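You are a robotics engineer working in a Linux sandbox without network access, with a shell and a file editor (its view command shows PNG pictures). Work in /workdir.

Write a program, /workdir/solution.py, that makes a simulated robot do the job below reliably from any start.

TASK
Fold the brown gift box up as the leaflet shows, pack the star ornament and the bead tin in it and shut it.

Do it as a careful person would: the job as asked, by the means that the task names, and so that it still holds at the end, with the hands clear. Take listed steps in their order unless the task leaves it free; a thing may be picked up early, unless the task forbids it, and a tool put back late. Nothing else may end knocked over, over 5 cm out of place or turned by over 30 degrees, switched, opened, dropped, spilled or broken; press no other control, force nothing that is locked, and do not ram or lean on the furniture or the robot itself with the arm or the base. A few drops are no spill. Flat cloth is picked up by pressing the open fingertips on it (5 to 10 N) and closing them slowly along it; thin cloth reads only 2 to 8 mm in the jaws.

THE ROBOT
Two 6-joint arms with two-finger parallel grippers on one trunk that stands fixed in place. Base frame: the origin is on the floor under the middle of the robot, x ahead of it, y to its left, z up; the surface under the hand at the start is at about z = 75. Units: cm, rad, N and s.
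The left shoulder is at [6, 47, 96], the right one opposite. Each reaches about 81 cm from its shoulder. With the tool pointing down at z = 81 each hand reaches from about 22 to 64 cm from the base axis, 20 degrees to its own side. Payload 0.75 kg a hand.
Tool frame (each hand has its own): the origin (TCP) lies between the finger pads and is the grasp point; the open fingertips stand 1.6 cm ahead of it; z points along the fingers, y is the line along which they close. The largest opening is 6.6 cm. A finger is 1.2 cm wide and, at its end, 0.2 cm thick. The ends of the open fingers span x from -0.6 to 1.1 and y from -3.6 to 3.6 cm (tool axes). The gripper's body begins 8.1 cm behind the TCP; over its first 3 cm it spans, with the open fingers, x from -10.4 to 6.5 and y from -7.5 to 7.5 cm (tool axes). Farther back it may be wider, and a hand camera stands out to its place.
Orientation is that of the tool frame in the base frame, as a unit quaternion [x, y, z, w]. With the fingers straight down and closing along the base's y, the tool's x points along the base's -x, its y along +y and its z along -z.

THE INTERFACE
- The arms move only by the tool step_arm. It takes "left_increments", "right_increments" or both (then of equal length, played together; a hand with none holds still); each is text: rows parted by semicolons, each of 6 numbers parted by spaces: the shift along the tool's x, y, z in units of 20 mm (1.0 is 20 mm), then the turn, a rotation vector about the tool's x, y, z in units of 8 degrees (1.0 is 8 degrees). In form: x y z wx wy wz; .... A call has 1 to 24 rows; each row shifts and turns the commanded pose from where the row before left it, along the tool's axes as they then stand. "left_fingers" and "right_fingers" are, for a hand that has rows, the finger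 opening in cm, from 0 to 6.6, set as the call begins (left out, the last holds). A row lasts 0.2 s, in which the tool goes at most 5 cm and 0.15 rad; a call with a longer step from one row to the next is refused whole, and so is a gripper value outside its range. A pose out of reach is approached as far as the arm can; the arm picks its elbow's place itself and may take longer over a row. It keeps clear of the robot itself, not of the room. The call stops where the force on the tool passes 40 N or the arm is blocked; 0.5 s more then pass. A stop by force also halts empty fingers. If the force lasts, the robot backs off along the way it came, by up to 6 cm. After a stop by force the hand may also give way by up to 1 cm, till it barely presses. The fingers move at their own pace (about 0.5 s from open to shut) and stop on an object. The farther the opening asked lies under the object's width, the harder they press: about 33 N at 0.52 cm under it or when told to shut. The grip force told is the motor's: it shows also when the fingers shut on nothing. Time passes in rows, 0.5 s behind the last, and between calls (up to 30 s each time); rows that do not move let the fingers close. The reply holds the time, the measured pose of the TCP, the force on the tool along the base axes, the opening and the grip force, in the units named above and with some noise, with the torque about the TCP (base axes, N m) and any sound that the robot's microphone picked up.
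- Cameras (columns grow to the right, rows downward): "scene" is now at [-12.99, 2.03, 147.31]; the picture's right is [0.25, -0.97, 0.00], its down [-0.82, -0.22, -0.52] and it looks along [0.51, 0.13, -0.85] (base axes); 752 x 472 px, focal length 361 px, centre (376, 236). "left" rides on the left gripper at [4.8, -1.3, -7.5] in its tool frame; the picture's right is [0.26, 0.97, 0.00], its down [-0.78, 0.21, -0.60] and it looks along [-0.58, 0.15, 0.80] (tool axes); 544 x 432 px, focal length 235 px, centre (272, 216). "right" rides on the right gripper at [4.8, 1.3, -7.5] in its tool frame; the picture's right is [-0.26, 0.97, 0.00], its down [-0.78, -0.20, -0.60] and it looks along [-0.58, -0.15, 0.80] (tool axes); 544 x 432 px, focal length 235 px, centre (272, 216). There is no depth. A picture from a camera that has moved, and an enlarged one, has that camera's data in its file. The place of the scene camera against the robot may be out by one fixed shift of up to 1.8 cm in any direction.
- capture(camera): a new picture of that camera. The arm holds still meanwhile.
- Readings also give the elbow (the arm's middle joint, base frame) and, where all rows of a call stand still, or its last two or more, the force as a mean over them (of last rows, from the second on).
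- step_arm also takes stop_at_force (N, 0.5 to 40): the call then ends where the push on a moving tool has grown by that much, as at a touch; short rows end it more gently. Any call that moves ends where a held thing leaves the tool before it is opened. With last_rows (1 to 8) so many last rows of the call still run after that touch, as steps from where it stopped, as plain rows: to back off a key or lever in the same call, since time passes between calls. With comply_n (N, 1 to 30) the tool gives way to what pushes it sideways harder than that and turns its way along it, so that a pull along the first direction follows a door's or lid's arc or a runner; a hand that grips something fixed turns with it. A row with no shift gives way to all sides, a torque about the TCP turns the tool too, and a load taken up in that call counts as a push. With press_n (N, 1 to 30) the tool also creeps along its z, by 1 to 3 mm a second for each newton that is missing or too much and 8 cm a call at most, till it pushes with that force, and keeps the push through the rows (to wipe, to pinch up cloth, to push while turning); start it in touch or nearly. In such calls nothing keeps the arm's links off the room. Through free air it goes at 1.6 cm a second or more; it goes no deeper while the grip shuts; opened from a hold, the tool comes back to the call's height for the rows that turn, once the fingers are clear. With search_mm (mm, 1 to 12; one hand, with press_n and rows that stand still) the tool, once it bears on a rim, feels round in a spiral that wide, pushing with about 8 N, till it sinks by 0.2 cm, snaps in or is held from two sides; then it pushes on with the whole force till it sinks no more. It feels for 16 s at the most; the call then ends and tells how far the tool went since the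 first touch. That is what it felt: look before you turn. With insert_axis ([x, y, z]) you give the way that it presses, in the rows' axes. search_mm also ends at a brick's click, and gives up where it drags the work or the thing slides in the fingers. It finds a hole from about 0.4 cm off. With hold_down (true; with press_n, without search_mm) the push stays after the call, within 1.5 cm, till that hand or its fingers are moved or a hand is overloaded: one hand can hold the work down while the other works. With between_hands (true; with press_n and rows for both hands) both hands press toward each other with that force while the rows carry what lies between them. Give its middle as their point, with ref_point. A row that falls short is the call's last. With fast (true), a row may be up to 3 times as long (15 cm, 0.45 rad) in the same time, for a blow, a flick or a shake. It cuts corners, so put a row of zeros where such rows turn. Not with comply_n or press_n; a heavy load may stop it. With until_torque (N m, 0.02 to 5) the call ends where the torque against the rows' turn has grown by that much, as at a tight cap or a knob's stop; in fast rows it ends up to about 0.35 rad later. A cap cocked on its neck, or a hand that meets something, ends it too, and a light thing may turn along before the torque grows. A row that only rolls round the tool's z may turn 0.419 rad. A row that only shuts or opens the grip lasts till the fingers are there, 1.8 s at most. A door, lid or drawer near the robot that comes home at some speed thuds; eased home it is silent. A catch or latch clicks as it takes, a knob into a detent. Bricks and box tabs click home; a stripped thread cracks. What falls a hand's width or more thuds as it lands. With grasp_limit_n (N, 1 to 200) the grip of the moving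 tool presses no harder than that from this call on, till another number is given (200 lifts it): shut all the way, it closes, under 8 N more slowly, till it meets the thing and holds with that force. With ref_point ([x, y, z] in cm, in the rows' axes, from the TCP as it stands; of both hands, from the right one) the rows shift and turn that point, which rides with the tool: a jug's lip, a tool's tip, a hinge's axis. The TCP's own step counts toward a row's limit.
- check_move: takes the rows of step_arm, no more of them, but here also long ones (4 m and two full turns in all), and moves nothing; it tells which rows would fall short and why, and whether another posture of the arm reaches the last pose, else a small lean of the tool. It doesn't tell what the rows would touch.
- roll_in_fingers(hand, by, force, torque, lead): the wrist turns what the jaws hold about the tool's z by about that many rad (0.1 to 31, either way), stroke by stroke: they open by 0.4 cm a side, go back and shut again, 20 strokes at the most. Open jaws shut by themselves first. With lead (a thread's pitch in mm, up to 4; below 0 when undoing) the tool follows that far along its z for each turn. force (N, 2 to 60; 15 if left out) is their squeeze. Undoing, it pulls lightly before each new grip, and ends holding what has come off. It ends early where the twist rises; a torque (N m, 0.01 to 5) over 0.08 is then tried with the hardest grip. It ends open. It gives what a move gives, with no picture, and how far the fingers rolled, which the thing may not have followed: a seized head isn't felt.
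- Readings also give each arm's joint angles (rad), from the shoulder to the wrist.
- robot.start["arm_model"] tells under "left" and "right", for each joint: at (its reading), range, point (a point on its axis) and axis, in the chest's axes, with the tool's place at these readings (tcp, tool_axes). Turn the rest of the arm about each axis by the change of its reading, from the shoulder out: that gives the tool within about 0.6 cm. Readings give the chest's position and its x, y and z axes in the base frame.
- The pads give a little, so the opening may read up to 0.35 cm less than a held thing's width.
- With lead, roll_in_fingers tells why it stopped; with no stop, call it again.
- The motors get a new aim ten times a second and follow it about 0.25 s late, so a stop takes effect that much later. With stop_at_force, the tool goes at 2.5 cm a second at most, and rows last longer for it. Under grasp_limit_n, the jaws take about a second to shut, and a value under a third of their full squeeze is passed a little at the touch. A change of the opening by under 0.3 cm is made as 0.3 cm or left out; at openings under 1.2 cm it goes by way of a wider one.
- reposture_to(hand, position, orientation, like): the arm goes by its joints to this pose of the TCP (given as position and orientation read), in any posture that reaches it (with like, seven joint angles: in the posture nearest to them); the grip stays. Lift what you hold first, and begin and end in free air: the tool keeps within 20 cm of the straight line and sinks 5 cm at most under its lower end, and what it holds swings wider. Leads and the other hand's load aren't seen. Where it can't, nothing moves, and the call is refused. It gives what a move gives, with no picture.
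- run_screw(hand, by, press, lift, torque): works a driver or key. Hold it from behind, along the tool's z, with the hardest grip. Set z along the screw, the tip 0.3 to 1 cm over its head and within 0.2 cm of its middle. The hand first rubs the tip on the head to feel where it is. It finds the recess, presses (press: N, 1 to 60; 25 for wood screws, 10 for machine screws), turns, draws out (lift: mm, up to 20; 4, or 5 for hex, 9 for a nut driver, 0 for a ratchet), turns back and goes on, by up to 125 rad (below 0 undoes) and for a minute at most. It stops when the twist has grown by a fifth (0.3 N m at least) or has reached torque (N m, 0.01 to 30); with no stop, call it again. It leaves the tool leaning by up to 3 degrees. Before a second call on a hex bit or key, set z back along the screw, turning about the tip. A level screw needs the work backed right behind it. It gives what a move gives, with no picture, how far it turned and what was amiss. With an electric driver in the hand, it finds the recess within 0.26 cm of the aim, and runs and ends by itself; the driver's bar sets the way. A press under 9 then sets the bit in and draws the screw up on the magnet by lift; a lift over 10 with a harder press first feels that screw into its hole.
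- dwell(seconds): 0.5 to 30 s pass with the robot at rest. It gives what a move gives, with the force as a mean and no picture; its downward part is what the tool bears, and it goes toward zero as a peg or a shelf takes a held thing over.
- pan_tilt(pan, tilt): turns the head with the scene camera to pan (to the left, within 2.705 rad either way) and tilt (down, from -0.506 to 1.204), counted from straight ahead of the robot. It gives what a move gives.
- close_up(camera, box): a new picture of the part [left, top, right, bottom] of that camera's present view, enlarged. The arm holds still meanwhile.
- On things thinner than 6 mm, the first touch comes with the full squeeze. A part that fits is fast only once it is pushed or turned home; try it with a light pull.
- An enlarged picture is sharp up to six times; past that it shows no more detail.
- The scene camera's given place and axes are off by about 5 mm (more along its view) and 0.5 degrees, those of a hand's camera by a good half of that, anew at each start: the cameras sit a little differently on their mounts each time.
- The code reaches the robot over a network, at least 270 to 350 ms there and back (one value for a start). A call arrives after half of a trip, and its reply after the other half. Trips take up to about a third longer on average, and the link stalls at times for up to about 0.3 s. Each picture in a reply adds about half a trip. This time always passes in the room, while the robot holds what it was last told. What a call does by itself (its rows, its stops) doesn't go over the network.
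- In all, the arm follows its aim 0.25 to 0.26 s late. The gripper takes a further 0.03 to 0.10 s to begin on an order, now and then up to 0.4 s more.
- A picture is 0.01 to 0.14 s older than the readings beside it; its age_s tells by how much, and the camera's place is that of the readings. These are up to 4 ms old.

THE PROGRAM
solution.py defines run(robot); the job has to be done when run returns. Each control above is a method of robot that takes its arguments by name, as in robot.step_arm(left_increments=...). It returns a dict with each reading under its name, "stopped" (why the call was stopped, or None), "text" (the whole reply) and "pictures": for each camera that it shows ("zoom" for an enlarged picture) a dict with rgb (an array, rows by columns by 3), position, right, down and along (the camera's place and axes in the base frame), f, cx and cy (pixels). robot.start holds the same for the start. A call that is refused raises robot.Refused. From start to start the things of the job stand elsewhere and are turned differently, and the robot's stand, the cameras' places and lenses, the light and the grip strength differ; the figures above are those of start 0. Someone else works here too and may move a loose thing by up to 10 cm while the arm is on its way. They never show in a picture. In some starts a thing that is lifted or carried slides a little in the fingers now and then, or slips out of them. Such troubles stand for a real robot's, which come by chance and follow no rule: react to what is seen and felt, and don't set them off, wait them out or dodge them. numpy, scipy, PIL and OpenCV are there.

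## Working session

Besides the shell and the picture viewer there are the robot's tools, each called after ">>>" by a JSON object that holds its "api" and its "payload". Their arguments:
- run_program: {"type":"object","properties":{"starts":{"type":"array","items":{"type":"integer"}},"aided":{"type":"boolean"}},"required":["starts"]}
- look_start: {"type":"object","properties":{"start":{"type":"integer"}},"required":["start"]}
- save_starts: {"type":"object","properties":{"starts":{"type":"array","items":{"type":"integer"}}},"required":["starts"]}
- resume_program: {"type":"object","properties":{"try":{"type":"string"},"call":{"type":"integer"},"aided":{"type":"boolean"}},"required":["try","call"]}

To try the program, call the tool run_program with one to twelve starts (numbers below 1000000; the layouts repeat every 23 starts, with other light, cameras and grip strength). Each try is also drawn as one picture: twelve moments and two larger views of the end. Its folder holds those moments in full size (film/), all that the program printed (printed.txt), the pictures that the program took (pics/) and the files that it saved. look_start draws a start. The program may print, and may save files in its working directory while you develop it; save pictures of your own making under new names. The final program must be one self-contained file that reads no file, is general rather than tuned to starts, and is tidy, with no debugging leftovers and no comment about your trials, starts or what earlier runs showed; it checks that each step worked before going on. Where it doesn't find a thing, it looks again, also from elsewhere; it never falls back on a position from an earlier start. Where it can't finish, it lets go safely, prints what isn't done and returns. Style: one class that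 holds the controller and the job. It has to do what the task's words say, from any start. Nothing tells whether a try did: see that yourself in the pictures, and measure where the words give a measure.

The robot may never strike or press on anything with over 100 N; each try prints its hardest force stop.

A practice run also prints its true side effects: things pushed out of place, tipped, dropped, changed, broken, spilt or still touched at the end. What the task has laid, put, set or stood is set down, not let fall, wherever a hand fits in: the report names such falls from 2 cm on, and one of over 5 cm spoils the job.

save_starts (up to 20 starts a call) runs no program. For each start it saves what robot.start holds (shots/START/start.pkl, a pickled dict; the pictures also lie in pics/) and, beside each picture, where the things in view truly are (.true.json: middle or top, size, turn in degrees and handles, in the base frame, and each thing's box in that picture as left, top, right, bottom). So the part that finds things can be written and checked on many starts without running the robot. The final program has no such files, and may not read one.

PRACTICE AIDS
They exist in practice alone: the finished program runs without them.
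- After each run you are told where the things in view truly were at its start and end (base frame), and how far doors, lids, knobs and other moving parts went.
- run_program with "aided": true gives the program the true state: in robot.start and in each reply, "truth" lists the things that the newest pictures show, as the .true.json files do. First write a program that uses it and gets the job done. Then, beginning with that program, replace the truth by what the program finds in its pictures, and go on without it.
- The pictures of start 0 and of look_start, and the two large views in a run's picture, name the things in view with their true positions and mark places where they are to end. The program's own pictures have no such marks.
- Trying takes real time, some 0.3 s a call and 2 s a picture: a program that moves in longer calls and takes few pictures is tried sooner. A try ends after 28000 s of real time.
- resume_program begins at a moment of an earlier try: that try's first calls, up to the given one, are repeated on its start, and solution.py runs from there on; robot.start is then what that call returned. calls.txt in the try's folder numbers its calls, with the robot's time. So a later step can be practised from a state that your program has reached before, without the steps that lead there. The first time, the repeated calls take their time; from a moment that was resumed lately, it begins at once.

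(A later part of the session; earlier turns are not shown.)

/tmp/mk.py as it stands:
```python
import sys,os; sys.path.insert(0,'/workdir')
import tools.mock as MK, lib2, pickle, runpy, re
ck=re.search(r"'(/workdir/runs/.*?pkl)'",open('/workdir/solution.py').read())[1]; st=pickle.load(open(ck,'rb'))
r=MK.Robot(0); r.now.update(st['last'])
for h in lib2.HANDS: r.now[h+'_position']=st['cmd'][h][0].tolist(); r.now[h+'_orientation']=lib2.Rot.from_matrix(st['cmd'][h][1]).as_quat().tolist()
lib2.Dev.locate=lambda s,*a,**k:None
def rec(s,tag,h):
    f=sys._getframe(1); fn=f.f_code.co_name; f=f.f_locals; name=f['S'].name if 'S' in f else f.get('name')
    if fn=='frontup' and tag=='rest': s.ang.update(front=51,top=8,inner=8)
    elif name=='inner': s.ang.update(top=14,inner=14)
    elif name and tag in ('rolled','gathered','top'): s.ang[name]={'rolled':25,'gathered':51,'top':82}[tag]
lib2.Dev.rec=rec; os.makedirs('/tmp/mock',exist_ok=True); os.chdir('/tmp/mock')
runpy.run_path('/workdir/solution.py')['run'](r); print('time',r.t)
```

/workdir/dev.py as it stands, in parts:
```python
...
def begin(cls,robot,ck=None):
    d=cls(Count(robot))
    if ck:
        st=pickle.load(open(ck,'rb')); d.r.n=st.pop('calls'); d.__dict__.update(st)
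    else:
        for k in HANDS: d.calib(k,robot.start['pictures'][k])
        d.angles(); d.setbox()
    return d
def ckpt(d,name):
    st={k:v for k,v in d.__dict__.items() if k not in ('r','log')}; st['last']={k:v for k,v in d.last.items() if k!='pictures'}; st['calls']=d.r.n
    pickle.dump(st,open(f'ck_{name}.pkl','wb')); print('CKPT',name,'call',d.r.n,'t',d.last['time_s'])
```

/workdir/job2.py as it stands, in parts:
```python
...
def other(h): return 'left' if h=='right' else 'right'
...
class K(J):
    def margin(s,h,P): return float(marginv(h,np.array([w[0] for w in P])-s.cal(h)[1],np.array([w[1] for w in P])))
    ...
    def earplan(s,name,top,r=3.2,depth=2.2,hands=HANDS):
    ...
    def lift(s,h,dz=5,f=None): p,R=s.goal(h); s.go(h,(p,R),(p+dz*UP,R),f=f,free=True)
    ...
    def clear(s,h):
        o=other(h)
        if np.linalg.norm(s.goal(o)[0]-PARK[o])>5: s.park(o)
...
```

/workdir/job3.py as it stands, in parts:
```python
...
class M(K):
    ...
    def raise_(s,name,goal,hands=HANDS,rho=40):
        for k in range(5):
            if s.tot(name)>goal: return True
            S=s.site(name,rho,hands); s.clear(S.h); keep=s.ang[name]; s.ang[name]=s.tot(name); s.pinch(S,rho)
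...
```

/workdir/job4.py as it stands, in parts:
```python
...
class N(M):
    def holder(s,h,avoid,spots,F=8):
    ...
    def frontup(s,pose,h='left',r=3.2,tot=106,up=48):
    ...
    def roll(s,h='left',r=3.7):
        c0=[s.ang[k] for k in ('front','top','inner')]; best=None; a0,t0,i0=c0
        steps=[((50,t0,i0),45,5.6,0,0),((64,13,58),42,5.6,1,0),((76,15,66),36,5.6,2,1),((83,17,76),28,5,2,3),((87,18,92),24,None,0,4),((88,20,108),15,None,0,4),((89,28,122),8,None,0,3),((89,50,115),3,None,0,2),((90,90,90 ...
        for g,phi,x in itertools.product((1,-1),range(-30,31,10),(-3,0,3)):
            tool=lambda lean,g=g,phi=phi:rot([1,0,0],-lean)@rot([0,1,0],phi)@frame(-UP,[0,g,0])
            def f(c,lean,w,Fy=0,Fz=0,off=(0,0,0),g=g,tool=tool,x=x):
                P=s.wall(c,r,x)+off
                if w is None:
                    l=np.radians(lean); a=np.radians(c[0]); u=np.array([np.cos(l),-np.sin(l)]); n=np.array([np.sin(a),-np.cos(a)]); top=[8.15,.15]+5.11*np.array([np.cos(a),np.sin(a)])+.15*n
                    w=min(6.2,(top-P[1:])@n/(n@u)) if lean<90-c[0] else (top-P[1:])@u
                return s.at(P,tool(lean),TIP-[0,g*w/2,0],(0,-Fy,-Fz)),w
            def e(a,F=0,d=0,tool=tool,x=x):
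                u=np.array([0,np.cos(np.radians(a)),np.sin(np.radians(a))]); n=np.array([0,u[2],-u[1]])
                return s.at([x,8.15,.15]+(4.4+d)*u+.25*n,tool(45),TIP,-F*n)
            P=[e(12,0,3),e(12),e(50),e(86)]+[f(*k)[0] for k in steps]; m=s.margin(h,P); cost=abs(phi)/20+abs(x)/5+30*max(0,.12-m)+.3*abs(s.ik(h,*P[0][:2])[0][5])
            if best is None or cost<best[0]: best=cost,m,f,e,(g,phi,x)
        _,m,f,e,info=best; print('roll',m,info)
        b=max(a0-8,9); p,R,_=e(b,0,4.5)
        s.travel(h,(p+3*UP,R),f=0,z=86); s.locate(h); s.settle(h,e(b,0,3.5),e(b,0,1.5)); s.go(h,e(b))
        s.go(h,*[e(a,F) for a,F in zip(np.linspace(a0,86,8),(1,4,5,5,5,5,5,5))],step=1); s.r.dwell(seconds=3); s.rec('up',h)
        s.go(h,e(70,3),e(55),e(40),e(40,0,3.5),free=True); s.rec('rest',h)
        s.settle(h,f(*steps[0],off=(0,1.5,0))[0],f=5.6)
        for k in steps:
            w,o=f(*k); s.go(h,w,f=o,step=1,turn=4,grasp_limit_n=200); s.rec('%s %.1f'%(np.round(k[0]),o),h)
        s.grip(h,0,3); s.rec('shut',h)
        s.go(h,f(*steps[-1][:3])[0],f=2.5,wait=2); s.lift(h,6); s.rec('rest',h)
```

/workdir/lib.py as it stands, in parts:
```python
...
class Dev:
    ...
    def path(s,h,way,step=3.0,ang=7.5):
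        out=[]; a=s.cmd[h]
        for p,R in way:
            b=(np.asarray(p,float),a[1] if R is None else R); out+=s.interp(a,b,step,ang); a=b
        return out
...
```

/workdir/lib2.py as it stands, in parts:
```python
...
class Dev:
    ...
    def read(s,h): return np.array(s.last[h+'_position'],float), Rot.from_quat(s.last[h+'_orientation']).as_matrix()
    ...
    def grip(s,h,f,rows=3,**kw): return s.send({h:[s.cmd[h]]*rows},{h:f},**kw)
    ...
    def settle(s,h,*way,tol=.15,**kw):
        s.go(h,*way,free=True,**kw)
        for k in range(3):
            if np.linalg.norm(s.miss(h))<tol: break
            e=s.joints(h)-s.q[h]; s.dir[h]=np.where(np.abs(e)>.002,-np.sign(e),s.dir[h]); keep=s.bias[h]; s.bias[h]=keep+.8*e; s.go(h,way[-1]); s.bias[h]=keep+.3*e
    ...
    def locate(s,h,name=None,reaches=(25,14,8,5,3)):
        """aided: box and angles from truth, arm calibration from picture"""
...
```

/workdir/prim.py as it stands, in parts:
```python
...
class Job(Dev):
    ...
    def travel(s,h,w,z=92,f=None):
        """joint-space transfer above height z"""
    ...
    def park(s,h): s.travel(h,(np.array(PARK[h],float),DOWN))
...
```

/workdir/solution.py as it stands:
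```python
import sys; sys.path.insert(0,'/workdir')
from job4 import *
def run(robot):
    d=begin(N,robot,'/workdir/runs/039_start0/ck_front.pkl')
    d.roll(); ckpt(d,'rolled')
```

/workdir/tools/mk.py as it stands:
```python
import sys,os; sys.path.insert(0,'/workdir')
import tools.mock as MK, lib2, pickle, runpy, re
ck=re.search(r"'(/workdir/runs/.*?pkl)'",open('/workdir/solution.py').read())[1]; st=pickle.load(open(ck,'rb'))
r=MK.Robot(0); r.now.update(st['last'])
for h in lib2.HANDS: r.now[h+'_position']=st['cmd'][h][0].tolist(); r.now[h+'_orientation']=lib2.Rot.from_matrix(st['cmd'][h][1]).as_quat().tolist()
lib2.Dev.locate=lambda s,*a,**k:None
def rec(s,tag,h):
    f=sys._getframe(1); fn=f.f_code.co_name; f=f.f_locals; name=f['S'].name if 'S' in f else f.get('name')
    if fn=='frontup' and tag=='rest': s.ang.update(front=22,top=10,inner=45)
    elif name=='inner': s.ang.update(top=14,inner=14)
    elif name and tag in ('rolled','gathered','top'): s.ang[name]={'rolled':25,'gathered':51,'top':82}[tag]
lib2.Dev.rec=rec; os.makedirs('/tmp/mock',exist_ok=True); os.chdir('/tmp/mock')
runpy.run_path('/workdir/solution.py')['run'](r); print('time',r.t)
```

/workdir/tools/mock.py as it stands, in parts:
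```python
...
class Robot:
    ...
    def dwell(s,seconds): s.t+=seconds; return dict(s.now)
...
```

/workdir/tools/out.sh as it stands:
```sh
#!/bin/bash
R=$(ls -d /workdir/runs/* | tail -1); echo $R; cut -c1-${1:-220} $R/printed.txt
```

```bash
cd /workdir; cat runs/035_start0/solution.py; cut -c1-200 runs/035_start0/printed.txt | grep -v "^rolled" | head -60
```

```text
import sys; sys.path.insert(0,'/workdir')
from job2 import *
def run(robot):
    d=begin(K,robot)
    d.park('right'); d.travel('left',d.at([0,12,10],rot([0,0,1],180-60)@DOWN,[0,0,0])); d.locate('left'); d.travel('left',d.at([0,12,8],rot([1,0,0],-20)@DOWN,[0,0,0])); d.locate('left'); d.park('left')
    d.travel('right',d.at([0,-8,10],DOWN,[0,0,0])); d.locate('right')
    d.travel('right',d.at([0,-12,8],rot([0,0,1],70)@rot([1,0,0],20)@DOWN,[0,0,0])); d.locate('right')
    d.side('sideR',(39,-4.5,-5),(37,-5,15)); ckpt(d,'sideR')
    d.side('sideL',(36.5,-5.5,20),(36.5,-5.5,20))
    ckpt(d,'sides')
    for pair,spots in ((('bearR','bearL'),[(x,y) for x in (-5,0,5) for y in (11,16)]),(('fearR','fearL'),[(x,y) for x in (-5,0,5) for y in (-16,-22)])):
        h='right' if pair[0][0]=='b' else 'left'
        P=[d.earplan(n,145,hands=[h]) for n in pair]
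        for k in HANDS: d.park(k)
        d.holder(other(h),np.vstack([p[2] for p in P]),spots)
        for n,p in zip(pair,P): d.ear2(n,p[0],p[1],145)
        d.lift(other(h)); d.park(other(h)); ckpt(d,pair[0][:4])
 box [42.7, -3.7, 75.1] 168.0 0 {}
sideR site right -6 0 1 margin 0.17
rest box [42.6, -3.6, 75.1] 168.0 0 {'sideR': 20.0} op 6.08 0.1 miss [-0.23  0.27  0.03]
sideR site right -6 0 1 margin 0.17
rest box [42.5, -3.5, 75.1] 168.0 0 {'sideR': 32.5} op 5.81 0.0 miss [-0.32  0.08 -0.01]
sideR site right -6 0 1 margin 0.17
gathered box [42.6, -3.5, 75.3] 168.0 1 {'sideR': 87.4} op 0.2 33.6 miss [-0.02  0.12  0.2 ]
r 2.432690044932136
top box [39.1, -4.4, 75.1] 175.0 0 {'bearR': -1.2, 'sideR': 135.3, 'sideL': 1.1, 'fearR': -1.1} op 0.2 33.1 miss [-0.19  0.18  0.04]
rest box [37.0, -5.1, 75.2] -165.0 0 {'bearR': -1.3, 'sideR': 78.6, 'fearR': -1.2, 'sideL': 1.1} op 2.5 0.0 miss [ 0.03 -0.04  0.02]
CKPT sideR call 51 t 107.0
sideL site left -6 -5 1 margin 0.12
rest box [36.3, -5.5, 75.2] -164.0 0 {'sideL': 19.2, 'sideR': 78.4, 'fearR': -1.1, 'bearR': -1.2} op 6.08 0.0 miss [ 0.27  0.19 -0.  ]
sideL site left -6 -5 1 margin 0.14
rest box [35.8, -5.3, 75.2] -162.0 0 {'sideL': 33.2, 'sideR': 78.2, 'fearR': -1.1, 'bearR': -1.2} op 5.85 0.1 miss [0.35 0.1  0.09]
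sideL site left -6 0 1 margin 0.12
gathered box [35.7, -5.4, 75.4] -162.0 1 {'sideL': 86.8, 'fearR': -1.1, 'sideR': 77.9, 'bearR': -1.2} op 0.2 33.3 miss [-0.11  0.23  0.1 ]
r 2.2834899402220175
top box [36.3, -5.6, 75.1] -160.0 0 {'sideL': 134.7, 'fearR': -1.1, 'sideR': 77.8, 'bearR': -1.2} op 0.2 32.7 miss [ 0.09  0.14 -0.17]
rest box [36.7, -5.8, 75.2] -160.0 0 {'sideL': 78.1, 'sideR': 77.8, 'bearR': -1.2} op 2.5 0.0 miss [ 0.1 -0.   0.2]
CKPT sides call 90 t 186.4
bearR (0.19487676104387175, 'right') (1, 0)
bearL (0.08411904091649003, 'right') (1, 0)
holder left [  0.    16.     0.     0.   270.     0.54   4.33   7.6 ]
held box [36.7, -5.8, 75.2] -160.0 0 {'sideR': 77.9} op 0.2 33.3 miss [0.14 0.23 0.02]
top box [36.7, -5.8, 75.1] -161.0 0 {'bearR': 145.6, 'sideR': 77.4, 'sideL': 78.0} op 0.2 33.3 miss [0.09 0.35 0.02]
rest box [36.6, -5.8, 75.2] -161.0 0 {'bearR': 84.9, 'sideR': 76.9} op 2.5 0.1 miss [ 0.03  0.21 -0.07]
held box [36.5, -5.9, 75.2] -161.0 0 {'sideL': 78.6, 'bearR': 84.9} op 0.2 32.8 miss [-0.19  0.23 -0.43]
top box [36.4, -5.9, 75.3] -161.0 1 {'bearL': 141.2, 'sideL': 75.3, 'back': -1.3, 'bearR': 84.9, 'sideR': 76.9} op 0.23 33.2 miss [-0.18  0.02 -0.01]
rest box [36.3, -5.9, 75.2] -162.0 0 {'bearL': 82.4, 'sideL': 74.7, 'bearR': 84.9} op 2.5 0.2 miss [ 0.08 -0.15 -0.16]
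CKPT bear call 125 t 264.1
fearR (0.1221628258927332, 'left') (1, 0)
fearL (0.13461380918296675, 'left') (-1, 8)
holder right [  5.   -16.     0.     0.   270.     0.45   8.96   7.6 ]
held box [36.4, -5.8, 75.2] -162.0 0 {'bearL': 82.3, 'sideR': 76.9, 'bearR': 84.8} op 0.2 33.3 miss [ 0.07  0.03 -0.13]
top box [36.4, -5.7, 75.2] -162.0 0 {'fearR': 144.4, 'sideR': 76.1, 'bearL': 82.3, 'bearR': 84.8} op 0.2 32.7 miss [ 0.19 -0.11 -0.06]
rest box [36.3, -5.8, 75.2] -162.0 0 {'fearR': 84.3, 'bearL': 82.3, 'sideR': 75.3, 'bearR': 84.8} op 2.5 0.1 miss [-0.02  0.17 -0.04]
held box [36.2, -5.9, 75.2] -162.0 0 {'bearL': 82.3, 'sideL': 75.3, 'bearR': 84.7, 'fearR': 84.2} op 0.2 32.9 miss [-0.24 -0.15 -0.21]
top box [36.1, -6.3, 75.2] -160.0 0 {'fearL': 139.0, 'sideL': 69.2, 'bearL': 82.3, 'bearR': 84.7, 'fearR': 84.2} op 0.23 33.5 miss [-0.18  0.18 -0.12]
rest box [36.0, -6.6, 75.2] -159.0 0 {'fearL': 80.9, 'bearL': 82.3, 'sideL': 65.3, 'bearR': 84.7} op 2.5 0.0 miss [ 0.22 -0.08  0.1 ]
CKPT fear call 161 t 339.4
```

```bash
cd /workdir
cat >> job4.py <<'E'
    def ear2(s,name,h,f,top,hold=3,sa=87):
        s.travel(h,f(s.ang[name],-3),f=2.5,z=86); s.locate(h); e0=s.ang[name]
        s.settle(h,f(e0,-.7)); s.go(h,f(e0),step=1.5); s.grip(h,0,3,grasp_limit_n=200)
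        s.go(h,*[f(e,sa=sa) for e in np.linspace(e0,top,12)]); s.rec('top',h)
        s.go(h,*[f(e,sa=sa) for e in np.linspace(top,90,6)]); s.r.dwell(seconds=hold); s.go(h,f(86,sa=84),f(86,sa=84),f(86,-3,sa=84),f=2.5,free=True); s.rec('rest',h)
    def overside(s,name,top=147,press=16,r=4.2,hold=4):
        gx=1 if name[-1]=='L' else -1; best=None; a0=s.ang[name]
        for h,g,pos,phi in itertools.product(HANDS,(1,-1),(-5,0,5),range(-35,36,7)):
            z=(-gx*np.cos(np.radians(phi)),np.sin(np.radians(phi)))
            f=lambda a,r=r,F=0,g=g,pos=pos,z=z:s.on(name,{name:a},(gx*(7.65+r),pos),z,g,(0,0,-F),{name:min(a,133)})
            m=s.margin(h,[f(a0,7)]+[f(a) for a in np.linspace(a0,top,9)]); cost=abs(phi)/20+abs(pos)/12+30*max(0,.12-m)+.3*abs(s.ik(h,*f(90)[:2])[0][5])
            if best is None or cost<best[0]: best=cost,m,h,f,(g,pos,phi)
        _,m,h,f,info=best; print(name,h,m,info)
        s.clear(h); s.travel(h,f(a0,8),f=2.5,z=88); s.locate(h); a0=s.ang[name]
        s.settle(h,f(a0,5.8)); s.go(h,f(a0),step=1.5); s.grip(h,0,3,grasp_limit_n=200)
        s.go(h,*[f(a) for a in np.linspace(a0,130,7)],f(138,F=8),f(top,F=press),wait=2); s.rec('top',h)
        s.go(h,f(138,F=8),*[f(a) for a in np.linspace(130,95,5)]); s.r.dwell(seconds=hold)
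        s.go(h,f(87)); s.go(h,f(86),f(86),f(86,8),f=2.5,free=True); s.rec('rest',h)
E
cat > solution.py <<'E'
import sys; sys.path.insert(0,'/workdir')
from job4 import *
def run(robot):
    d=begin(N,robot,'/workdir/runs/035_start0/ck_sides.pkl')
    d.overside('sideL'); d.overside('sideR'); ckpt(d,'over')
    for pair,spots in ((('bearR','bearL'),[(x,y) for x in (0,-5,5) for y in (11,16)]),(('fearR','fearL'),[(x,y) for x in (0,-5,5) for y in (-16,-22)])):
        h='right' if pair[0][0]=='b' else 'left'
        if h=='left': d.raise_('inner',22); ckpt(d,'inner')
        P=[d.earplan(n,141,hands=[h]) for n in pair]
        for k in HANDS: d.park(k)
        d.holder(other(h),np.vstack([p[2] for p in P]),spots)
        for n,p in zip(pair,P): d.ear2(n,p[0],p[1],141)
        d.lift(other(h)); d.park(other(h)); ckpt(d,pair[0][:4])
    d.frontup((36,-7,15)); ckpt(d,'front')
    d.roll(); ckpt(d,'rolled')
E
python tools/mk.py 2>&1| grep -v taken| tail -25
```

```text
sideL left 0.18621135745792408 (-1, 5, -7)
sideR left 0.11461774988146892 (1, 5, -7)
CKPT over call 114 t 186.4
bearR (0.28934126878772953, 'right') (1, 0)
bearL (0.21749064738438809, 'right') (1, 0)
holder left [  0.    16.     0.     0.   270.     0.54   3.54   7.6    4.91]
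CKPT bear call 142 t 186.4
inner site left 0.0 -25 1 margin 0.10
CKPT inner call 152 t 186.4
fearR (0.21330283703691677, 'left') (1, 0)
fearL (0.1694377855087277, 'left') (-1, 0)
holder right [  0.   -16.     0.     0.   270.     0.55   8.52   7.6    3.94]
CKPT fear call 180 t 186.4
frontup 0.1359944001800794 (1, 10, 0)
holder right [  0.    -2.    25.    50.   135.     0.34   2.69   6.16   1.5 ]
CKPT front call 197 t 186.4
roll 0.20370653569685254 (1, 10, 0)
CKPT rolled call 222 t 186.4
time 282.35000000000025
```

>>> {"api": "resume_program", "payload": {"try": "035_start0", "call": 90, "aided": true}}

```text
start 0: the program ran to its end; ended at 512 s after 169 calls; force stops 0; side effects: gift box is still touched; gift box inner is still touched; picture: runs/042_start0/film.png
truly, at the start (base frame, cm): brown gift box middle [42.7, -3.7, 75.1], turned 168.0 degrees; star ornament middle [35.1, 19.8, 76.4], turned -58.0 degrees; brown gift box inside top [42.7, -3.9, 75.3], turned 168.0 degrees; bead tin middle [43.7, 23.2, 76.4], turned -68.0 degrees; brown gift box right back ear middle [30.6, -12.1, 75.1], turned to 0.0 degrees (shut 90.0, open 0.0); ornament board middle [39.5, 21.5, 75.3], turned -68.0 degrees; brown gift box right side middle [32.7, -1.6, 75.1], turned to -0.0 degrees (shut 90.0, open 0.0); brown gift box right front ear middle [35.0, 8.9, 75.1], turned to -0.0 degrees (shut 90.0, open 0.0); brown gift box back wall middle [40.5, -14.2, 75.1], turned to -0.0 degrees (shut 90.0, open 0.0); brown gift box inner wall middle [46.1, 12.4, 75.1], turned to 0.0 degrees (shut 90.0, open 0.0); brown gift box right lid wing middle [29.4, -22.6, 75.1], turned to 0.0 degrees (shut 90.0, open 0.0); brown gift box wall top middle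 [45.5, 9.6, 75.1], turned to -0.0 degrees (shut 90.0, open 0.0); brown gift box front wall middle [44.9, 6.8, 75.1], turned to -0.0 degrees (shut 90.0, open 0.0); folded yellow t-shirt middle [40.0, 41.5, 78.1], turned -89.0 degrees; brown gift box lid middle [38.4, -24.2, 75.1], turned to 0.0 degrees (shut 90.0, open 0.0); folded red t-shirt middle [41.0, 41.9, 76.0], turned -91.0 degrees
truly, at the end (base frame, cm): brown gift box middle [36.2, -7.6, 75.1], turned -165.0 degrees; star ornament middle [35.0, 20.0, 76.4], turned -60.0 degrees; brown gift box inside top [36.2, -7.8, 75.3], turned -165.0 degrees; bead tin middle [43.7, 23.2, 76.4], turned -70.0 degrees; brown gift box inner wall middle [34.4, -0.7, 81.9], turned to 69.0 degrees (shut 90.0, open 0.0); brown gift box wall top middle [33.8, 1.4, 80.5], turned to 7.6 degrees (shut 90.0, open 0.0); brown gift box back wall middle [38.9, -18.0, 75.2], turned to 0.1 degrees (shut 90.0, open 0.0); brown gift box right back ear middle [33.2, -17.3, 78.0], turned to 74.2 degrees (shut 90.0, open 0.0); brown gift box left back ear middle [43.5, -14.7, 78.1], turned to 72.8 degrees (shut 90.0, open 0.0); brown gift box left front ear middle [39.1, 1.4, 78.1], turned to 86.9 degrees (shut 90.0, open 0.0); brown gift box right front ear middle [29.2, -1.2, 78.1], turned to 87.1 degrees (shut 90.0, open 0.0); brown gift box right side middle [28.4, -9.6, 77.7], turned to 82.2 degrees (shut 90.0, open 0.0); brown gift box left side middle [43.9, -5.6, 77.7], turned to 81.5 degrees (shut 90.0, open 0.0); brown gift box lid middle [41.4, -27.9, 75.2], turned to -0.1 degrees (shut 90.0, open 0.0); brown gift box right lid wing middle [32.7, -30.5, 75.2], turned to 0.8 degrees (shut 90.0, open 0.0); brown gift box left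 lid wing middle [50.4, -25.9, 75.2], turned to 0.6 degrees (shut 90.0, open 0.0)
truly, parts that move: brown gift box right back ear turns from 90 (shut) to 0 (open) degrees: 0 at the start, -5.8 to 141.2 on the way, 74.2 at the end; brown gift box right side turns from 90 (shut) to 0 (open) degrees: -0 at the start, -0 to 139.2 on the way, 82.2 at the end; brown gift box right front ear turns from 90 (shut) to 0 (open) degrees: -0 at the start, -5.7 to 141.1 on the way, 87.1 at the end; brown gift box back wall turns from 90 (shut) to 0 (open) degrees: -0 at the start, -0.8 to 0.3 on the way, 0.1 at the end; brown gift box inner wall turns from 90 (shut) to 0 (open) degrees: 0 at the start, 0 to 97.2 on the way, 69 at the end; brown gift box right lid wing turns from 90 (shut) to 0 (open) degrees: 0 at the start, 0 to 1 on the way, 0.8 at the end; brown gift box wall top turns from 90 (shut) to 0 (open) degrees: -0 at the start, -0.2 to 12.5 on the way, 7.6 at the end; brown gift box front wall turns from 90 (shut) to 0 (open) degrees: -0 at the start, -0.9 to 94.7 on the way, 76.9 at the end
1 -0.25]
top box [36.0, -7.3, 75.1] -165.0 0 front=52 top=4 inner=50 sideL=78 fearL=78 bearL=73 sideR=78 fearR=78 bearR=74 op 0.2 32.8 miss [ 0.18 -0.22  0.04]
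rest box [36.0, -7.3, 75.1] -165.0 0 front=23 top=2 inner=55 sideL=78 fearL=75 bearL=73 sideR=78 fearR=75 bearR=74 op 2.5 0.1 miss [-0.21  0.07 -0.22]
CKPT front call 225 t 464.3
roll 0.19502377218822037 (1, 10, 0)
up box [36.1, -7.5, 75.1] -165.0 0 front=86 top=2 inner=54 sideL=74 fearL=88 bearL=73 sideR=75 fearR=88 bearR=74 op 0.0 25.5 miss [ 0.16 -0.18  0.12]
rest box [36.1, -7.5, 75.1] -165.0 0 front=47 top=2 inner=54 sideL=74 fearL=75 bearL=73 sideR=75 fearR=75 bearR=74 op 0.0 25.4 miss [-0.14 -0.08 -0.2 ]
[50.  2. 55.] 5.6 box [36.1, -7.5, 75.1] -165.0 0 front=49 top=2 inner=55 sideL=74 fearL=75 bearL=73 sideR=75 fearR=75 bearR=74 op 5.66 0.1 miss [ 0.03  0.2  -0.19]
[64 13 58] 5.6 box [36.1, -7.5, 75.1] -165.0 0 front=66 top=4 inner=64 sideL=74 fearL=81 bearL=73 sideR=74 fearR=82 bearR=74 op 5.66 0.0 miss [ 0.18  0.05 -0.11]
[76 15 66] 5.6 box [36.1, -7.5, 75.1] -165.0 0 front=78 top=6 inner=74 sideL=74 fearL=85 bearL=73 sideR=74 fearR=86 bearR=74 op 5.66 0.0 miss [ 0.19  0.12 -0.18]
[83 17 76] 5.0 box [36.1, -7.5, 75.1] -165.0 0 front=88 top=7 inner=78 sideL=75 fearL=102 bearL=73 sideR=75 fearR=101 bearR=74 op 5.07 1.4 miss [ 0.24 -0.16  0.01]
[87 18 92] 3.5 box [36.1, -7.5, 75.1] -165.0 0 front=95 top=12 inner=73 sideL=78 fearL=113 bearL=73 sideR=78 fearR=111 bearR=74 op 3.63 4.7 miss [ 0.26 -0.04  0.81]
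[ 88  20 108] 3.0 box [36.1, -7.5, 75.1] -165.0 0 front=94 top=11 inner=78 sideL=79 fearL=112 bearL=73 sideR=79 fearR=111 bearR=74 op 3.35 10.4 miss [ 0.28 -0.27  1.74]
[ 89  28 122] 2.1 box [36.1, -7.6, 75.1] -165.0 0 front=94 top=6 inner=85 sideL=79 fearL=112 bearL=73 sideR=79 fearR=110 bearR=74 op 3.16 27.3 miss [ 0.32 -0.71  2.68]
[ 89  50 115] 1.7 box [36.1, -7.6, 75.1] -165.0 0 front=94 top=8 inner=85 sideL=81 fearL=112 bearL=73 sideR=80 fearR=111 bearR=74 op 3.08 33.1 miss [ 0.37 -1.08  3.2 ]
[90 90 90] 1.0 box [36.1, -7.6, 75.1] -165.0 0 front=93 top=7 inner=88 sideL=81 fearL=112 bearL=73 sideR=81 fearR=111 bearR=74 op 3.04 33.0 miss [ 0.37 -1.45  3.8 ]
shut box [36.2, -7.6, 75.1] -165.0 0 front=92 top=4 inner=96 sideL=84 fearL=110 bearL=73 sideR=83 fearR=109 bearR=74 op 2.54 30.1 miss [ 0.39 -1.16  3.72]
rest box [36.2, -7.6, 75.1] -165.0 0 front=77 top=8 inner=69 sideL=82 fearL=87 bearL=73 sideR=82 fearR=87 bearR=74 op 2.5 0.1 miss [ 0.1   0.09 -0.27]
CKPT rolled call 259 t 511.4
```

```bash
cd /workdir; tools/out.sh 170 | head -42
```

```text
/workdir/runs/042_start0
sideL left 0.18621135745792408 (-1, 5, -7)
top box [36.2, -5.8, 75.1] -161.0 0 sideL=138 fearL=-4 bearL=-4 sideR=78 bearR=-1 op 0.23 32.6 miss [0.26 0.18 0.19]
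rest box [36.1, -5.8, 75.2] -161.0 0 sideL=80 fearL=-1 bearL=-1 sideR=78 bearR=-1 op 2.5 0.1 miss [-0.23  0.34 -0.44]
sideR left 0.12205586391575055 (1, 5, -7)
top box [36.4, -5.7, 75.1] -161.0 0 sideL=80 fearL=-1 bearL=-1 sideR=139 fearR=-6 bearR=-6 op 0.23 33.3 miss [-0.05 -0.14  0.22]
rest box [36.5, -5.5, 75.2] -161.0 0 sideL=80 fearL=-1 bearL=-1 sideR=81 fearR=-1 bearR=-1 op 2.5 0.1 miss [-0.07 -0.01 -0.27]
CKPT over call 116 t 236.9
bearR (0.27000136720741635, 'right') (1, 0)
bearL (0.18262956360617702, 'right') (1, 0)
holder left [  0.    16.     0.     0.   270.     0.55   3.86   7.6    4.98]
top box [36.6, -5.4, 75.1] -161.0 0 sideL=80 fearL=-1 bearL=-1 sideR=86 fearR=-1 bearR=141 op 0.2 31.7 miss [0.24 0.19 0.09]
rest box [36.6, -5.4, 75.2] -161.0 0 fearL=-1 bearL=-1 sideR=81 fearR=-1 bearR=75 op 2.5 0.0 miss [ 0.05  0.08 -0.41]
top box [36.5, -5.4, 75.2] -161.0 0 sideL=85 fearL=-1 bearL=138 sideR=81 fearR=-1 bearR=75 op 0.2 32.8 miss [-0.13 -0.02 -0.37]
rest box [36.4, -5.5, 75.2] -162.0 0 sideL=80 fearL=-1 bearL=73 fearR=-1 bearR=75 op 2.5 0.1 miss [-0.19  0.21 -0.4 ]
CKPT bear call 149 t 311.1
inner site left -1.2 -15 1 margin 0.10
rolled box [36.4, -5.4, 75.2] -162.0 0 top=10 inner=39 sideL=80 fearL=-1 bearL=73 sideR=81 fearR=-1 bearR=75 op 5.26 7.8 miss [-0.09  0.   -0.39]
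rest box [36.5, -5.7, 75.2] -162.0 0 top=2 inner=17 sideL=80 fearL=-1 bearL=73 sideR=81 fearR=-1 bearR=75 op 6.36 0.2 miss [-0.18 -0.14 -0.06]
inner site left -0.6 -20 1 margin 0.10
rolled box [36.5, -5.7, 75.2] -162.0 0 top=5 inner=62 sideL=80 fearL=-1 bearL=73 sideR=81 fearR=-1 bearR=74 op 4.56 9.2 miss [-0.18  0.17 -0.47]
rest box [37.3, -5.9, 75.2] -159.0 0 top=2 inner=31 sideL=80 fearL=-1 bearL=73 sideR=81 fearR=-1 bearR=74 op 6.01 0.2 miss [-0.27 -0.04  0.05]
CKPT inner call 171 t 357.2
fearR (0.175051437282848, 'left') (1, 0)
fearL (0.14227755124476718, 'left') (-1, 0)
holder right [  0.   -16.     0.     0.   270.     0.53   8.6    7.6    3.85]
top box [37.3, -5.9, 75.2] -159.0 0 top=2 inner=31 bearL=73 sideR=87 fearR=141 bearR=74 op 0.2 33.1 miss [ 0.08 -0.07  0.06]
rest box [37.3, -5.9, 75.1] -159.0 0 top=2 inner=31 bearL=73 sideR=81 fearR=75 bearR=74 op 2.5 0.0 miss [-0.11 -0.09 -0.09]
top box [37.4, -5.9, 75.1] -159.0 0 top=2 inner=31 sideL=87 fearL=141 bearL=73 fearR=75 bearR=74 op 0.2 32.8 miss [ 0.15  0.01 -0.07]
rest box [37.4, -5.9, 75.2] -159.0 0 top=2 inner=31 sideL=81 fearL=75 bearL=73 fearR=75 bearR=74 op 2.5 0.1 miss [-0.14 -0.12 -0.09]
CKPT fear call 203 t 426.8
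frontup 0.12358620723484726 (1, 10, 0)
held box [37.4, -6.0, 75.2] -160.0 0 top=1 inner=41 sideL=81 fearL=75 bearL=73 sideR=81 fearR=75 bearR=74 op 0.2 33.3 miss [-0.18 -0.35  0.26]
carried box [36.0, -7.2, 75.2] -165.0 0 front=2 top=11 inner=61 sideL=81 fearL=75 bearL=73 sideR=81 fearR=75 bearR=74 op 0.2 32.3 miss [ 0.09 -0.15 -0.02]
holder right [  0.    -4.    25.    50.   135.     0.33   4.13   6.16   1.33]
curled box [36.0, -7.3, 75.1] -165.0 0 top=9 inner=97 sideL=81 fearL=75 bearL=73 sideR=81 fearR=75 bearR=74 op 0.2 32.9 miss [ 0.12 -0.11 -0.25]
top box [36.0, -7.3, 75.1] -165.0 0 front=52 top=4 inner=50 sideL=78 fearL=78 bearL=73 sideR=78 fearR=78 bearR=74 op 0.2 32.8 miss [ 0.18 -0.22  0.04]
rest box [36.0, -7.3, 75.1] -165.0 0 front=23 top=2 inner=55 sideL=78 fearL=75 bearL=73 sideR=78 fearR=75 bearR=74 op 2.5 0.1 miss [-0.21  0.07 -0.22]
CKPT front call 225 t 464.3
roll 0.19502377218822037 (1, 10, 0)
up box [36.1, -7.5, 75.1] -165.0 0 front=86 top=2 inner=54 sideL=74 fearL=88 bearL=73 sideR=75 fearR=88 bearR=74 op 0.0 25.5 miss [ 0.16 -0.18  0.12]
rest box [36.1, -7.5, 75.1] -165.0 0 front=47 top=2 inner=54 sideL=74 fearL=75 bearL=73 sideR=75 fearR=75 bearR=74 op 0.0 25.4 miss [-0.14 -0.08 -0.2 ]
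```

```bash
cd /workdir
python - <<'E'
s=open('/workdir/job4.py').read()
i=s.index("        steps=[((50,t0"); j=s.index("\n",i)
s=s[:i]+"        steps=[((50,t0,i0),45,5.6,0,0),((64,t0+2,62),42,5.6,1,0),((74,t0+4,74),34,5.6,1,1),((78,t0+6,88),24,5.6,0,3),((79,t0+8,100),17,None,0,5),((80,t0+10,112),13,None,0,5),((82,t0+12,122),10,None,0,5),((85,t0+16,130),7,None,0,4),((87,35,125),4,None,0,3),((89,60,110),2,None,0,2),((90,90,90),0,None,0,0)]"+s[j:]
open('/workdir/job4.py','w').write(s)
E
cat > solution.py <<'E'
import sys; sys.path.insert(0,'/workdir')
from job4 import *
def run(robot):
    d=begin(N,robot,'/workdir/runs/042_start0/ck_front.pkl')
    d.roll(); ckpt(d,'rolled')
E
python tools/mk.py 2>&1| grep -v taken| tail -3
```

```text
roll 0.19502377218822037 (1, 10, 0)
CKPT rolled call 252 t 464.3
time 39.30000000000001
```

>>> {"api": "resume_program", "payload": {"try": "042_start0", "call": 225, "aided": true}}

```text
start 0: the program ran to its end; ended at 516 s after 38 calls; force stops 0; side effects: gift box is still touched; gift box inner is still touched; picture: runs/043_start0/film.png
truly, at the start (base frame, cm): brown gift box middle [42.7, -3.7, 75.1], turned 168.0 degrees; star ornament middle [35.1, 19.8, 76.4], turned -58.0 degrees; brown gift box inside top [42.7, -3.9, 75.3], turned 168.0 degrees; bead tin middle [43.7, 23.2, 76.4], turned -68.0 degrees; brown gift box right back ear middle [30.6, -12.1, 75.1], turned to 0.0 degrees (shut 90.0, open 0.0); ornament board middle [39.5, 21.5, 75.3], turned -68.0 degrees; brown gift box right side middle [32.7, -1.6, 75.1], turned to -0.0 degrees (shut 90.0, open 0.0); brown gift box right front ear middle [35.0, 8.9, 75.1], turned to -0.0 degrees (shut 90.0, open 0.0); brown gift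 box back wall middle [40.5, -14.2, 75.1], turned to -0.0 degrees (shut 90.0, open 0.0); brown gift box inner wall middle [46.1, 12.4, 75.1], turned to 0.0 degrees (shut 90.0, open 0.0); brown gift box right lid wing middle [29.4, -22.6, 75.1], turned to 0.0 degrees (shut 90.0, open 0.0); brown gift box wall top middle [45.5, 9.6, 75.1], turned to -0.0 degrees (shut 90.0, open 0.0); brown gift box front wall middle [44.9, 6.8, 75.1], turned to -0.0 degrees (shut 90.0, open 0.0); folded yellow t-shirt middle [40.0, 41.5, 78.1], turned -89.0 degrees; brown gift box lid middle [38.4, -24.2, 75.1], turned to 0.0 degrees (shut 90.0, open 0.0); folded red t-shirt middle [41.0, 41.9, 76.0], turned -91.0 degrees
truly, at the end (base frame, cm): brown gift box middle [36.3, -7.8, 75.1], turned -166.0 degrees; star ornament middle [35.0, 20.0, 76.4], turned -60.0 degrees; brown gift box inside top [36.3, -7.9, 75.3], turned -166.0 degrees; bead tin middle [43.7, 23.2, 76.4], turned -70.0 degrees; brown gift box inner wall middle [34.5, -0.9, 81.9], turned to 71.4 degrees (shut 90.0, open 0.0); brown gift box wall top middle [33.9, 1.3, 80.5], turned to 5.5 degrees (shut 90.0, open 0.0); brown gift box back wall middle [38.9, -18.1, 75.2], turned to 0.2 degrees (shut 90.0, open 0.0); brown gift box right back ear middle [33.3, -17.4, 78.0], turned to 74.1 degrees (shut 90.0, open 0.0); brown gift box left back ear middle [43.6, -14.8, 78.1], turned to 72.7 degrees (shut 90.0, open 0.0); brown gift box left front ear middle [39.3, 1.2, 78.1], turned to 87.0 degrees (shut 90.0, open 0.0); brown gift box right front ear middle [29.3, -1.3, 78.1], turned to 87.1 degrees (shut 90.0, open 0.0); brown gift box right side middle [28.5, -9.7, 77.7], turned to 82.1 degrees (shut 90.0, open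 0.0); brown gift box left side middle [44.0, -5.8, 77.7], turned to 81.4 degrees (shut 90.0, open 0.0); brown gift box lid middle [41.5, -28.0, 75.2], turned to -0.1 degrees (shut 90.0, open 0.0); brown gift box left lid wing middle [50.4, -26.1, 75.2], turned to 0.6 degrees (shut 90.0, open 0.0); brown gift box right lid wing middle [32.7, -30.6, 75.2], turned to 0.8 degrees (shut 90.0, open 0.0)
truly, parts that move: brown gift box right back ear turns from 90 (shut) to 0 (open) degrees: 0 at the start, -5.8 to 141.2 on the way, 74.1 at the end; brown gift box right side turns from 90 (shut) to 0 (open) degrees: -0 at the start, -0 to 139.2 on the way, 82.1 at the end; brown gift box right front ear turns from 90 (shut) to 0 (open) degrees: -0 at the start, -5.7 to 141.1 on the way, 87.1 at the end; brown gift box back wall turns from 90 (shut) to 0 (open) degrees: -0 at the start, -0.6 to 0.3 on the way, 0.2 at the end; brown gift box inner wall turns from 90 (shut) to 0 (open) degrees: 0 at the start, 0 to 98.5 on the way, 71.4 at the end; brown gift box right lid wing turns from 90 (shut) to 0 (open) degrees: 0 at the start, 0 to 1 on the way, 0.8 at the end; brown gift box wall top turns from 90 (shut) to 0 (open) degrees: -0 at the start, -0.2 to 11.7 on the way, 5.5 at the end; brown gift box front wall turns from 90 (shut) to 0 (open) degrees: -0 at the start, -0.9 to 93.8 on the way, 77.3 at the end
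.15  0.14]
rest box [36.1, -7.5, 75.1] -165.0 0 front=47 top=2 inner=54 sideL=74 fearL=75 bearL=73 sideR=75 fearR=75 bearR=74 op 0.0 25.8 miss [-0.07 -0.07 -0.18]
[50.  2. 55.] 5.6 box [36.1, -7.5, 75.1] -165.0 0 front=49 top=2 inner=55 sideL=74 fearL=75 bearL=73 sideR=75 fearR=75 bearR=74 op 5.66 0.0 miss [ 0.03  0.2  -0.21]
[64.  4. 62.] 5.6 box [36.1, -7.5, 75.1] -165.0 0 front=64 top=4 inner=63 sideL=74 fearL=80 bearL=73 sideR=74 fearR=80 bearR=74 op 5.66 0.0 miss [ 0.16  0.14 -0.18]
[74.  6. 74.] 5.6 box [36.1, -7.5, 75.1] -165.0 0 front=72 top=6 inner=77 sideL=74 fearL=83 bearL=73 sideR=74 fearR=83 bearR=74 op 5.66 0.1 miss [ 0.2   0.26 -0.29]
[78.  8. 88.] 5.6 box [36.1, -7.5, 75.1] -165.0 0 front=80 top=7 inner=82 sideL=74 fearL=96 bearL=73 sideR=74 fearR=94 bearR=74 op 5.69 0.7 miss [ 0.25 -0.1   0.03]
[ 79.  10. 100.] 3.7 box [36.1, -7.5, 75.1] -165.0 0 front=87 top=6 inner=85 sideL=76 fearL=106 bearL=73 sideR=76 fearR=104 bearR=74 op 3.9 6.3 miss [ 0.24 -0.52  0.55]
[ 80.  12. 112.] 3.4 box [36.1, -7.5, 75.1] -165.0 0 front=92 top=5 inner=86 sideL=79 fearL=114 bearL=73 sideR=79 fearR=112 bearR=74 op 3.63 7.6 miss [ 0.24 -0.9   1.07]
[ 82.  14. 122.] 2.9 box [36.1, -7.5, 75.1] -165.0 0 front=94 top=5 inner=87 sideL=80 fearL=116 bearL=73 sideR=80 fearR=114 bearR=74 op 3.31 13.1 miss [ 0.26 -0.92  1.67]
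[ 85.  18. 130.] 2.3 box [36.1, -7.5, 75.1] -165.0 0 front=94 top=3 inner=90 sideL=81 fearL=116 bearL=73 sideR=80 fearR=114 bearR=74 op 3.24 28.9 miss [ 0.24 -0.97  2.29]
[ 87  35 125] 1.9 box [36.1, -7.5, 75.1] -165.0 0 front=93 top=4 inner=90 sideL=81 fearL=116 bearL=73 sideR=81 fearR=114 bearR=74 op 3.16 27.8 miss [ 0.26 -1.09  2.77]
[ 89  60 110] 1.5 box [36.1, -7.5, 75.1] -165.0 0 front=93 top=7 inner=89 sideL=82 fearL=116 bearL=73 sideR=82 fearR=115 bearR=74 op 3.16 26.4 miss [ 0.26 -1.21  3.2 ]
[90 90 90] 1.0 box [36.1, -7.5, 75.1] -165.0 0 front=93 top=7 inner=91 sideL=83 fearL=116 bearL=73 sideR=83 fearR=114 bearR=74 op 3.12 33.3 miss [ 0.25 -1.46  3.61]
shut box [36.1, -7.5, 75.1] -165.0 0 front=92 top=4 inner=98 sideL=86 fearL=114 bearL=73 sideR=85 fearR=112 bearR=74 op 2.69 33.0 miss [ 0.27 -1.16  3.54]
TEXT ["left hand out of reach, approached as far as the arm can: row 1 (row 1: the arm can't take that pose from this posture; short by 0.0 cm and 0.052 rad)"]
rest box [36.3, -7.8, 75.1] -166.0 0 front=77 top=6 inner=71 sideL=82 fearL=87 bearL=73 sideR=82 fearR=87 bearR=74 op 2.5 0.1 miss [-0.12  1.12 -5.01]
CKPT rolled call 263 t 515.2
```

```bash
cd /workdir; python - <<'E'
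s=open('/workdir/job4.py').read()
i=s.index("        steps=[((50,t0"); j=s.index("\n",i)
s=s[:i]+"        steps=[((50,t0,i0),45,5.6,0,0),((66,t0+2,58),42,5.6,1,0),((80,t0+3,62),36,5.6,1,0),((86,t0+4,72),26,5.6,0,2),((85,t0+6,86),18,5.6,-2,5),((81,t0+8,100),13,5.6,-3,7),((77,t0+10,112),10,5.6,-3,7),((76,t0+12,124),8,5.6,-3,6),((82,t0+16,130),6,None,0,4),((87,35,125),4,None,0,3),((89,60,110),2,None,0,2),((90,90,90),0,None,0,0)]"+s[j:]
s=s.replace("s.lift(h,6); s.rec('rest',h)","s.lift(h,9); s.rec('rest',h)")
open('/workdir/job4.py','w').write(s)
E
python tools/mk.py 2>&1| grep -v taken| tail -3
```

```text
roll 0.19502377218822037 (1, 10, 0)
CKPT rolled call 253 t 464.3
time 41.15
```

>>> {"api": "resume_program", "payload": {"try": "042_start0", "call": 225, "aided": true}}

```text
start 0: the program ran to its end; ended at 517 s after 44 calls; force stops 1, the hardest at 40 N; side effects: none; picture: runs/044_start0/film.png
truly, at the start (base frame, cm): brown gift box middle [42.7, -3.7, 75.1], turned 168.0 degrees; star ornament middle [35.1, 19.8, 76.4], turned -58.0 degrees; brown gift box inside top [42.7, -3.9, 75.3], turned 168.0 degrees; bead tin middle [43.7, 23.2, 76.4], turned -68.0 degrees; brown gift box right back ear middle [30.6, -12.1, 75.1], turned to 0.0 degrees (shut 90.0, open 0.0); ornament board middle [39.5, 21.5, 75.3], turned -68.0 degrees; brown gift box right side middle [32.7, -1.6, 75.1], turned to -0.0 degrees (shut 90.0, open 0.0); brown gift box right front ear middle [35.0, 8.9, 75.1], turned to -0.0 degrees (shut 90.0, open 0.0); brown gift box back wall middle [40.5, -14.2, 75.1], turned to -0.0 degrees (shut 90.0, open 0.0); brown gift box inner wall middle [46.1, 12.4, 75.1], turned to 0.0 degrees (shut 90.0, open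 0.0); brown gift box right lid wing middle [29.4, -22.6, 75.1], turned to 0.0 degrees (shut 90.0, open 0.0); brown gift box wall top middle [45.5, 9.6, 75.1], turned to -0.0 degrees (shut 90.0, open 0.0); brown gift box front wall middle [44.9, 6.8, 75.1], turned to -0.0 degrees (shut 90.0, open 0.0); folded yellow t-shirt middle [40.0, 41.5, 78.1], turned -89.0 degrees; brown gift box lid middle [38.4, -24.2, 75.1], turned to 0.0 degrees (shut 90.0, open 0.0); folded red t-shirt middle [41.0, 41.9, 76.0], turned -91.0 degrees
truly, at the end (base frame, cm): brown gift box middle [35.9, -6.9, 75.2], turned -164.0 degrees; star ornament middle [35.0, 20.0, 76.4], turned -60.0 degrees; brown gift box inside top [36.0, -7.1, 75.3], turned -164.0 degrees; bead tin middle [43.7, 23.2, 76.4], turned -70.0 degrees; brown gift box back wall middle [38.9, -17.2, 75.2], turned to -0.0 degrees (shut 90.0, open 0.0); brown gift box right back ear middle [33.1, -16.6, 78.1], turned to 74.0 degrees (shut 90.0, open 0.0); brown gift box left back ear middle [43.5, -13.8, 78.1], turned to 72.6 degrees (shut 90.0, open 0.0); brown gift box inner wall middle [33.2, 2.8, 81.7], turned to 69.9 degrees (shut 90.0, open 0.0); brown gift box left side middle [43.7, -4.7, 77.7], turned to 80.5 degrees (shut 90.0, open 0.0); brown gift box right side middle [28.2, -9.1, 77.7], turned to 81.1 degrees (shut 90.0, open 0.0); brown gift box left front ear middle [38.7, 2.5, 78.1], turned to 79.9 degrees (shut 90.0, open 0.0); brown gift box front wall middle [33.3, 2.5, 77.2], turned to 51.3 degrees (shut 90.0, open 0.0); brown gift box right front ear middle [28.7, -0.3, 78.1], turned to 80.3 degrees (shut 90.0, open 0.0); brown gift box lid middle [41.6, -27.0, 75.2], turned to 0.0 degrees (shut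 90.0, open 0.0); brown gift box left lid wing middle [50.5, -24.9, 75.2], turned to 0.6 degrees (shut 90.0, open 0.0); brown gift box right lid wing middle [32.9, -29.8, 75.2], turned to 0.8 degrees (shut 90.0, open 0.0)
truly, parts that move: brown gift box right back ear turns from 90 (shut) to 0 (open) degrees: 0 at the start, 0 to 74.2 on the way, 74 at the end; brown gift box right side turns from 90 (shut) to 0 (open) degrees: -0 at the start, -0 to 85 on the way, 81.1 at the end; brown gift box right front ear turns from 90 (shut) to 0 (open) degrees: -0 at the start, -0 to 99 on the way, 80.3 at the end; brown gift box back wall turns from 90 (shut) to 0 (open) degrees: -0 at the start, -0 to 0.3 on the way, -0 at the end; brown gift box inner wall turns from 90 (shut) to 0 (open) degrees: 0 at the start, 0 to 121 on the way, 69.9 at the end; brown gift box right lid wing turns from 90 (shut) to 0 (open) degrees: 0 at the start, 0 to 0.8 on the way, 0.8 at the end; brown gift box wall top turns from 90 (shut) to 0 (open) degrees: -0 at the start, -0 to 20.6 on the way, 7.6 at the end; brown gift box front wall turns from 90 (shut) to 0 (open) degrees: -0 at the start, -0 to 91.3 on the way, 51.3 at the end
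35  0.13 -0.17]
[50.  2. 55.] 5.6 box [36.1, -7.5, 75.1] -165.0 0 front=51 top=2 inner=55 sideL=74 fearL=75 bearL=73 sideR=75 fearR=75 bearR=74 op 5.66 0.1 miss [ 0.07  0.07 -0.29]
[66.  4. 58.] 5.6 box [36.1, -7.5, 75.1] -165.0 0 front=65 top=3 inner=61 sideL=74 fearL=81 bearL=73 sideR=74 fearR=81 bearR=74 op 5.66 0.0 miss [ 0.18  0.15 -0.22]
[80.  5. 62.] 5.6 box [36.1, -7.5, 75.1] -165.0 0 front=78 top=5 inner=67 sideL=74 fearL=85 bearL=73 sideR=74 fearR=86 bearR=74 op 5.66 0.2 miss [ 0.15  0.1  -0.22]
[86.  6. 72.] 5.6 box [36.1, -7.5, 75.1] -165.0 0 front=84 top=6 inner=76 sideL=74 fearL=92 bearL=73 sideR=74 fearR=91 bearR=74 op 5.66 0.0 miss [ 0.22  0.08 -0.24]
[85.  8. 86.] 5.6 box [36.1, -7.5, 75.1] -165.0 0 front=88 top=6 inner=77 sideL=74 fearL=99 bearL=73 sideR=75 fearR=98 bearR=74 op 5.73 2.8 miss [ 0.25 -0.31  0.36]
[ 81.  10. 100.] 5.6 box [36.1, -7.5, 75.1] -165.0 0 front=89 top=6 inner=80 sideL=76 fearL=100 bearL=73 sideR=76 fearR=99 bearR=74 op 5.77 4.1 miss [ 0.26 -0.77  0.9 ]
[ 77.  12. 112.] 5.6 box [36.1, -7.5, 75.1] -165.0 0 front=87 top=6 inner=84 sideL=76 fearL=98 bearL=73 sideR=77 fearR=97 bearR=74 op 5.77 5.1 miss [ 0.23 -1.18  1.39]
[ 76.  14. 124.] 5.6 box [36.1, -7.5, 75.1] -165.0 0 front=86 top=6 inner=87 sideL=77 fearL=97 bearL=73 sideR=78 fearR=96 bearR=74 op 5.77 5.1 miss [ 0.24 -1.5   1.99]
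[ 82.  18. 130.] 2.4 box [36.1, -7.5, 75.1] -165.0 0 front=91 top=8 inner=94 sideL=81 fearL=97 bearL=73 sideR=81 fearR=96 bearR=74 op 2.5 3.3 miss [ 0.26 -0.59  2.2 ]
[ 87  35 125] 1.9 box [36.1, -7.5, 75.1] -165.0 0 front=91 top=6 inner=98 sideL=82 fearL=96 bearL=73 sideR=81 fearR=95 bearR=74 op 2.38 16.3 miss [ 0.29 -0.47  2.72]
[ 89  60 110] 1.5 box [36.1, -7.5, 75.1] -165.0 0 front=91 top=4 inner=104 sideL=82 fearL=94 bearL=73 sideR=82 fearR=94 bearR=74 op 2.11 19.0 miss [ 0.28 -0.49  3.11]
TEXT ['stopped in row 1 (left hand): the force on the tool passed its limit at 40 N (the readings are from after the stop); the commanded pose is now the measured one']
[90 90 90] 1.0 box [36.1, -7.5, 75.1] -165.0 0 front=91 top=7 inner=102 sideL=82 fearL=95 bearL=73 sideR=82 fearR=95 bearR=74 op 2.3 9.7 miss [0. 0. 0.]
shut box [36.3, -7.9, 75.1] -165.0 0 front=90 top=7 inner=121 sideL=84 fearL=90 bearL=73 sideR=84 fearR=90 bearR=74 op 1.05 33.0 miss [ 0.08  0.31 -0.  ]
rest box [35.9, -6.9, 75.2] -164.0 0 front=51 top=8 inner=70 sideL=81 fearL=80 bearL=73 sideR=81 fearR=80 bearR=74 op 2.38 0.0 miss [0.28 0.13 0.03]
CKPT rolled call 269 t 516.1
```

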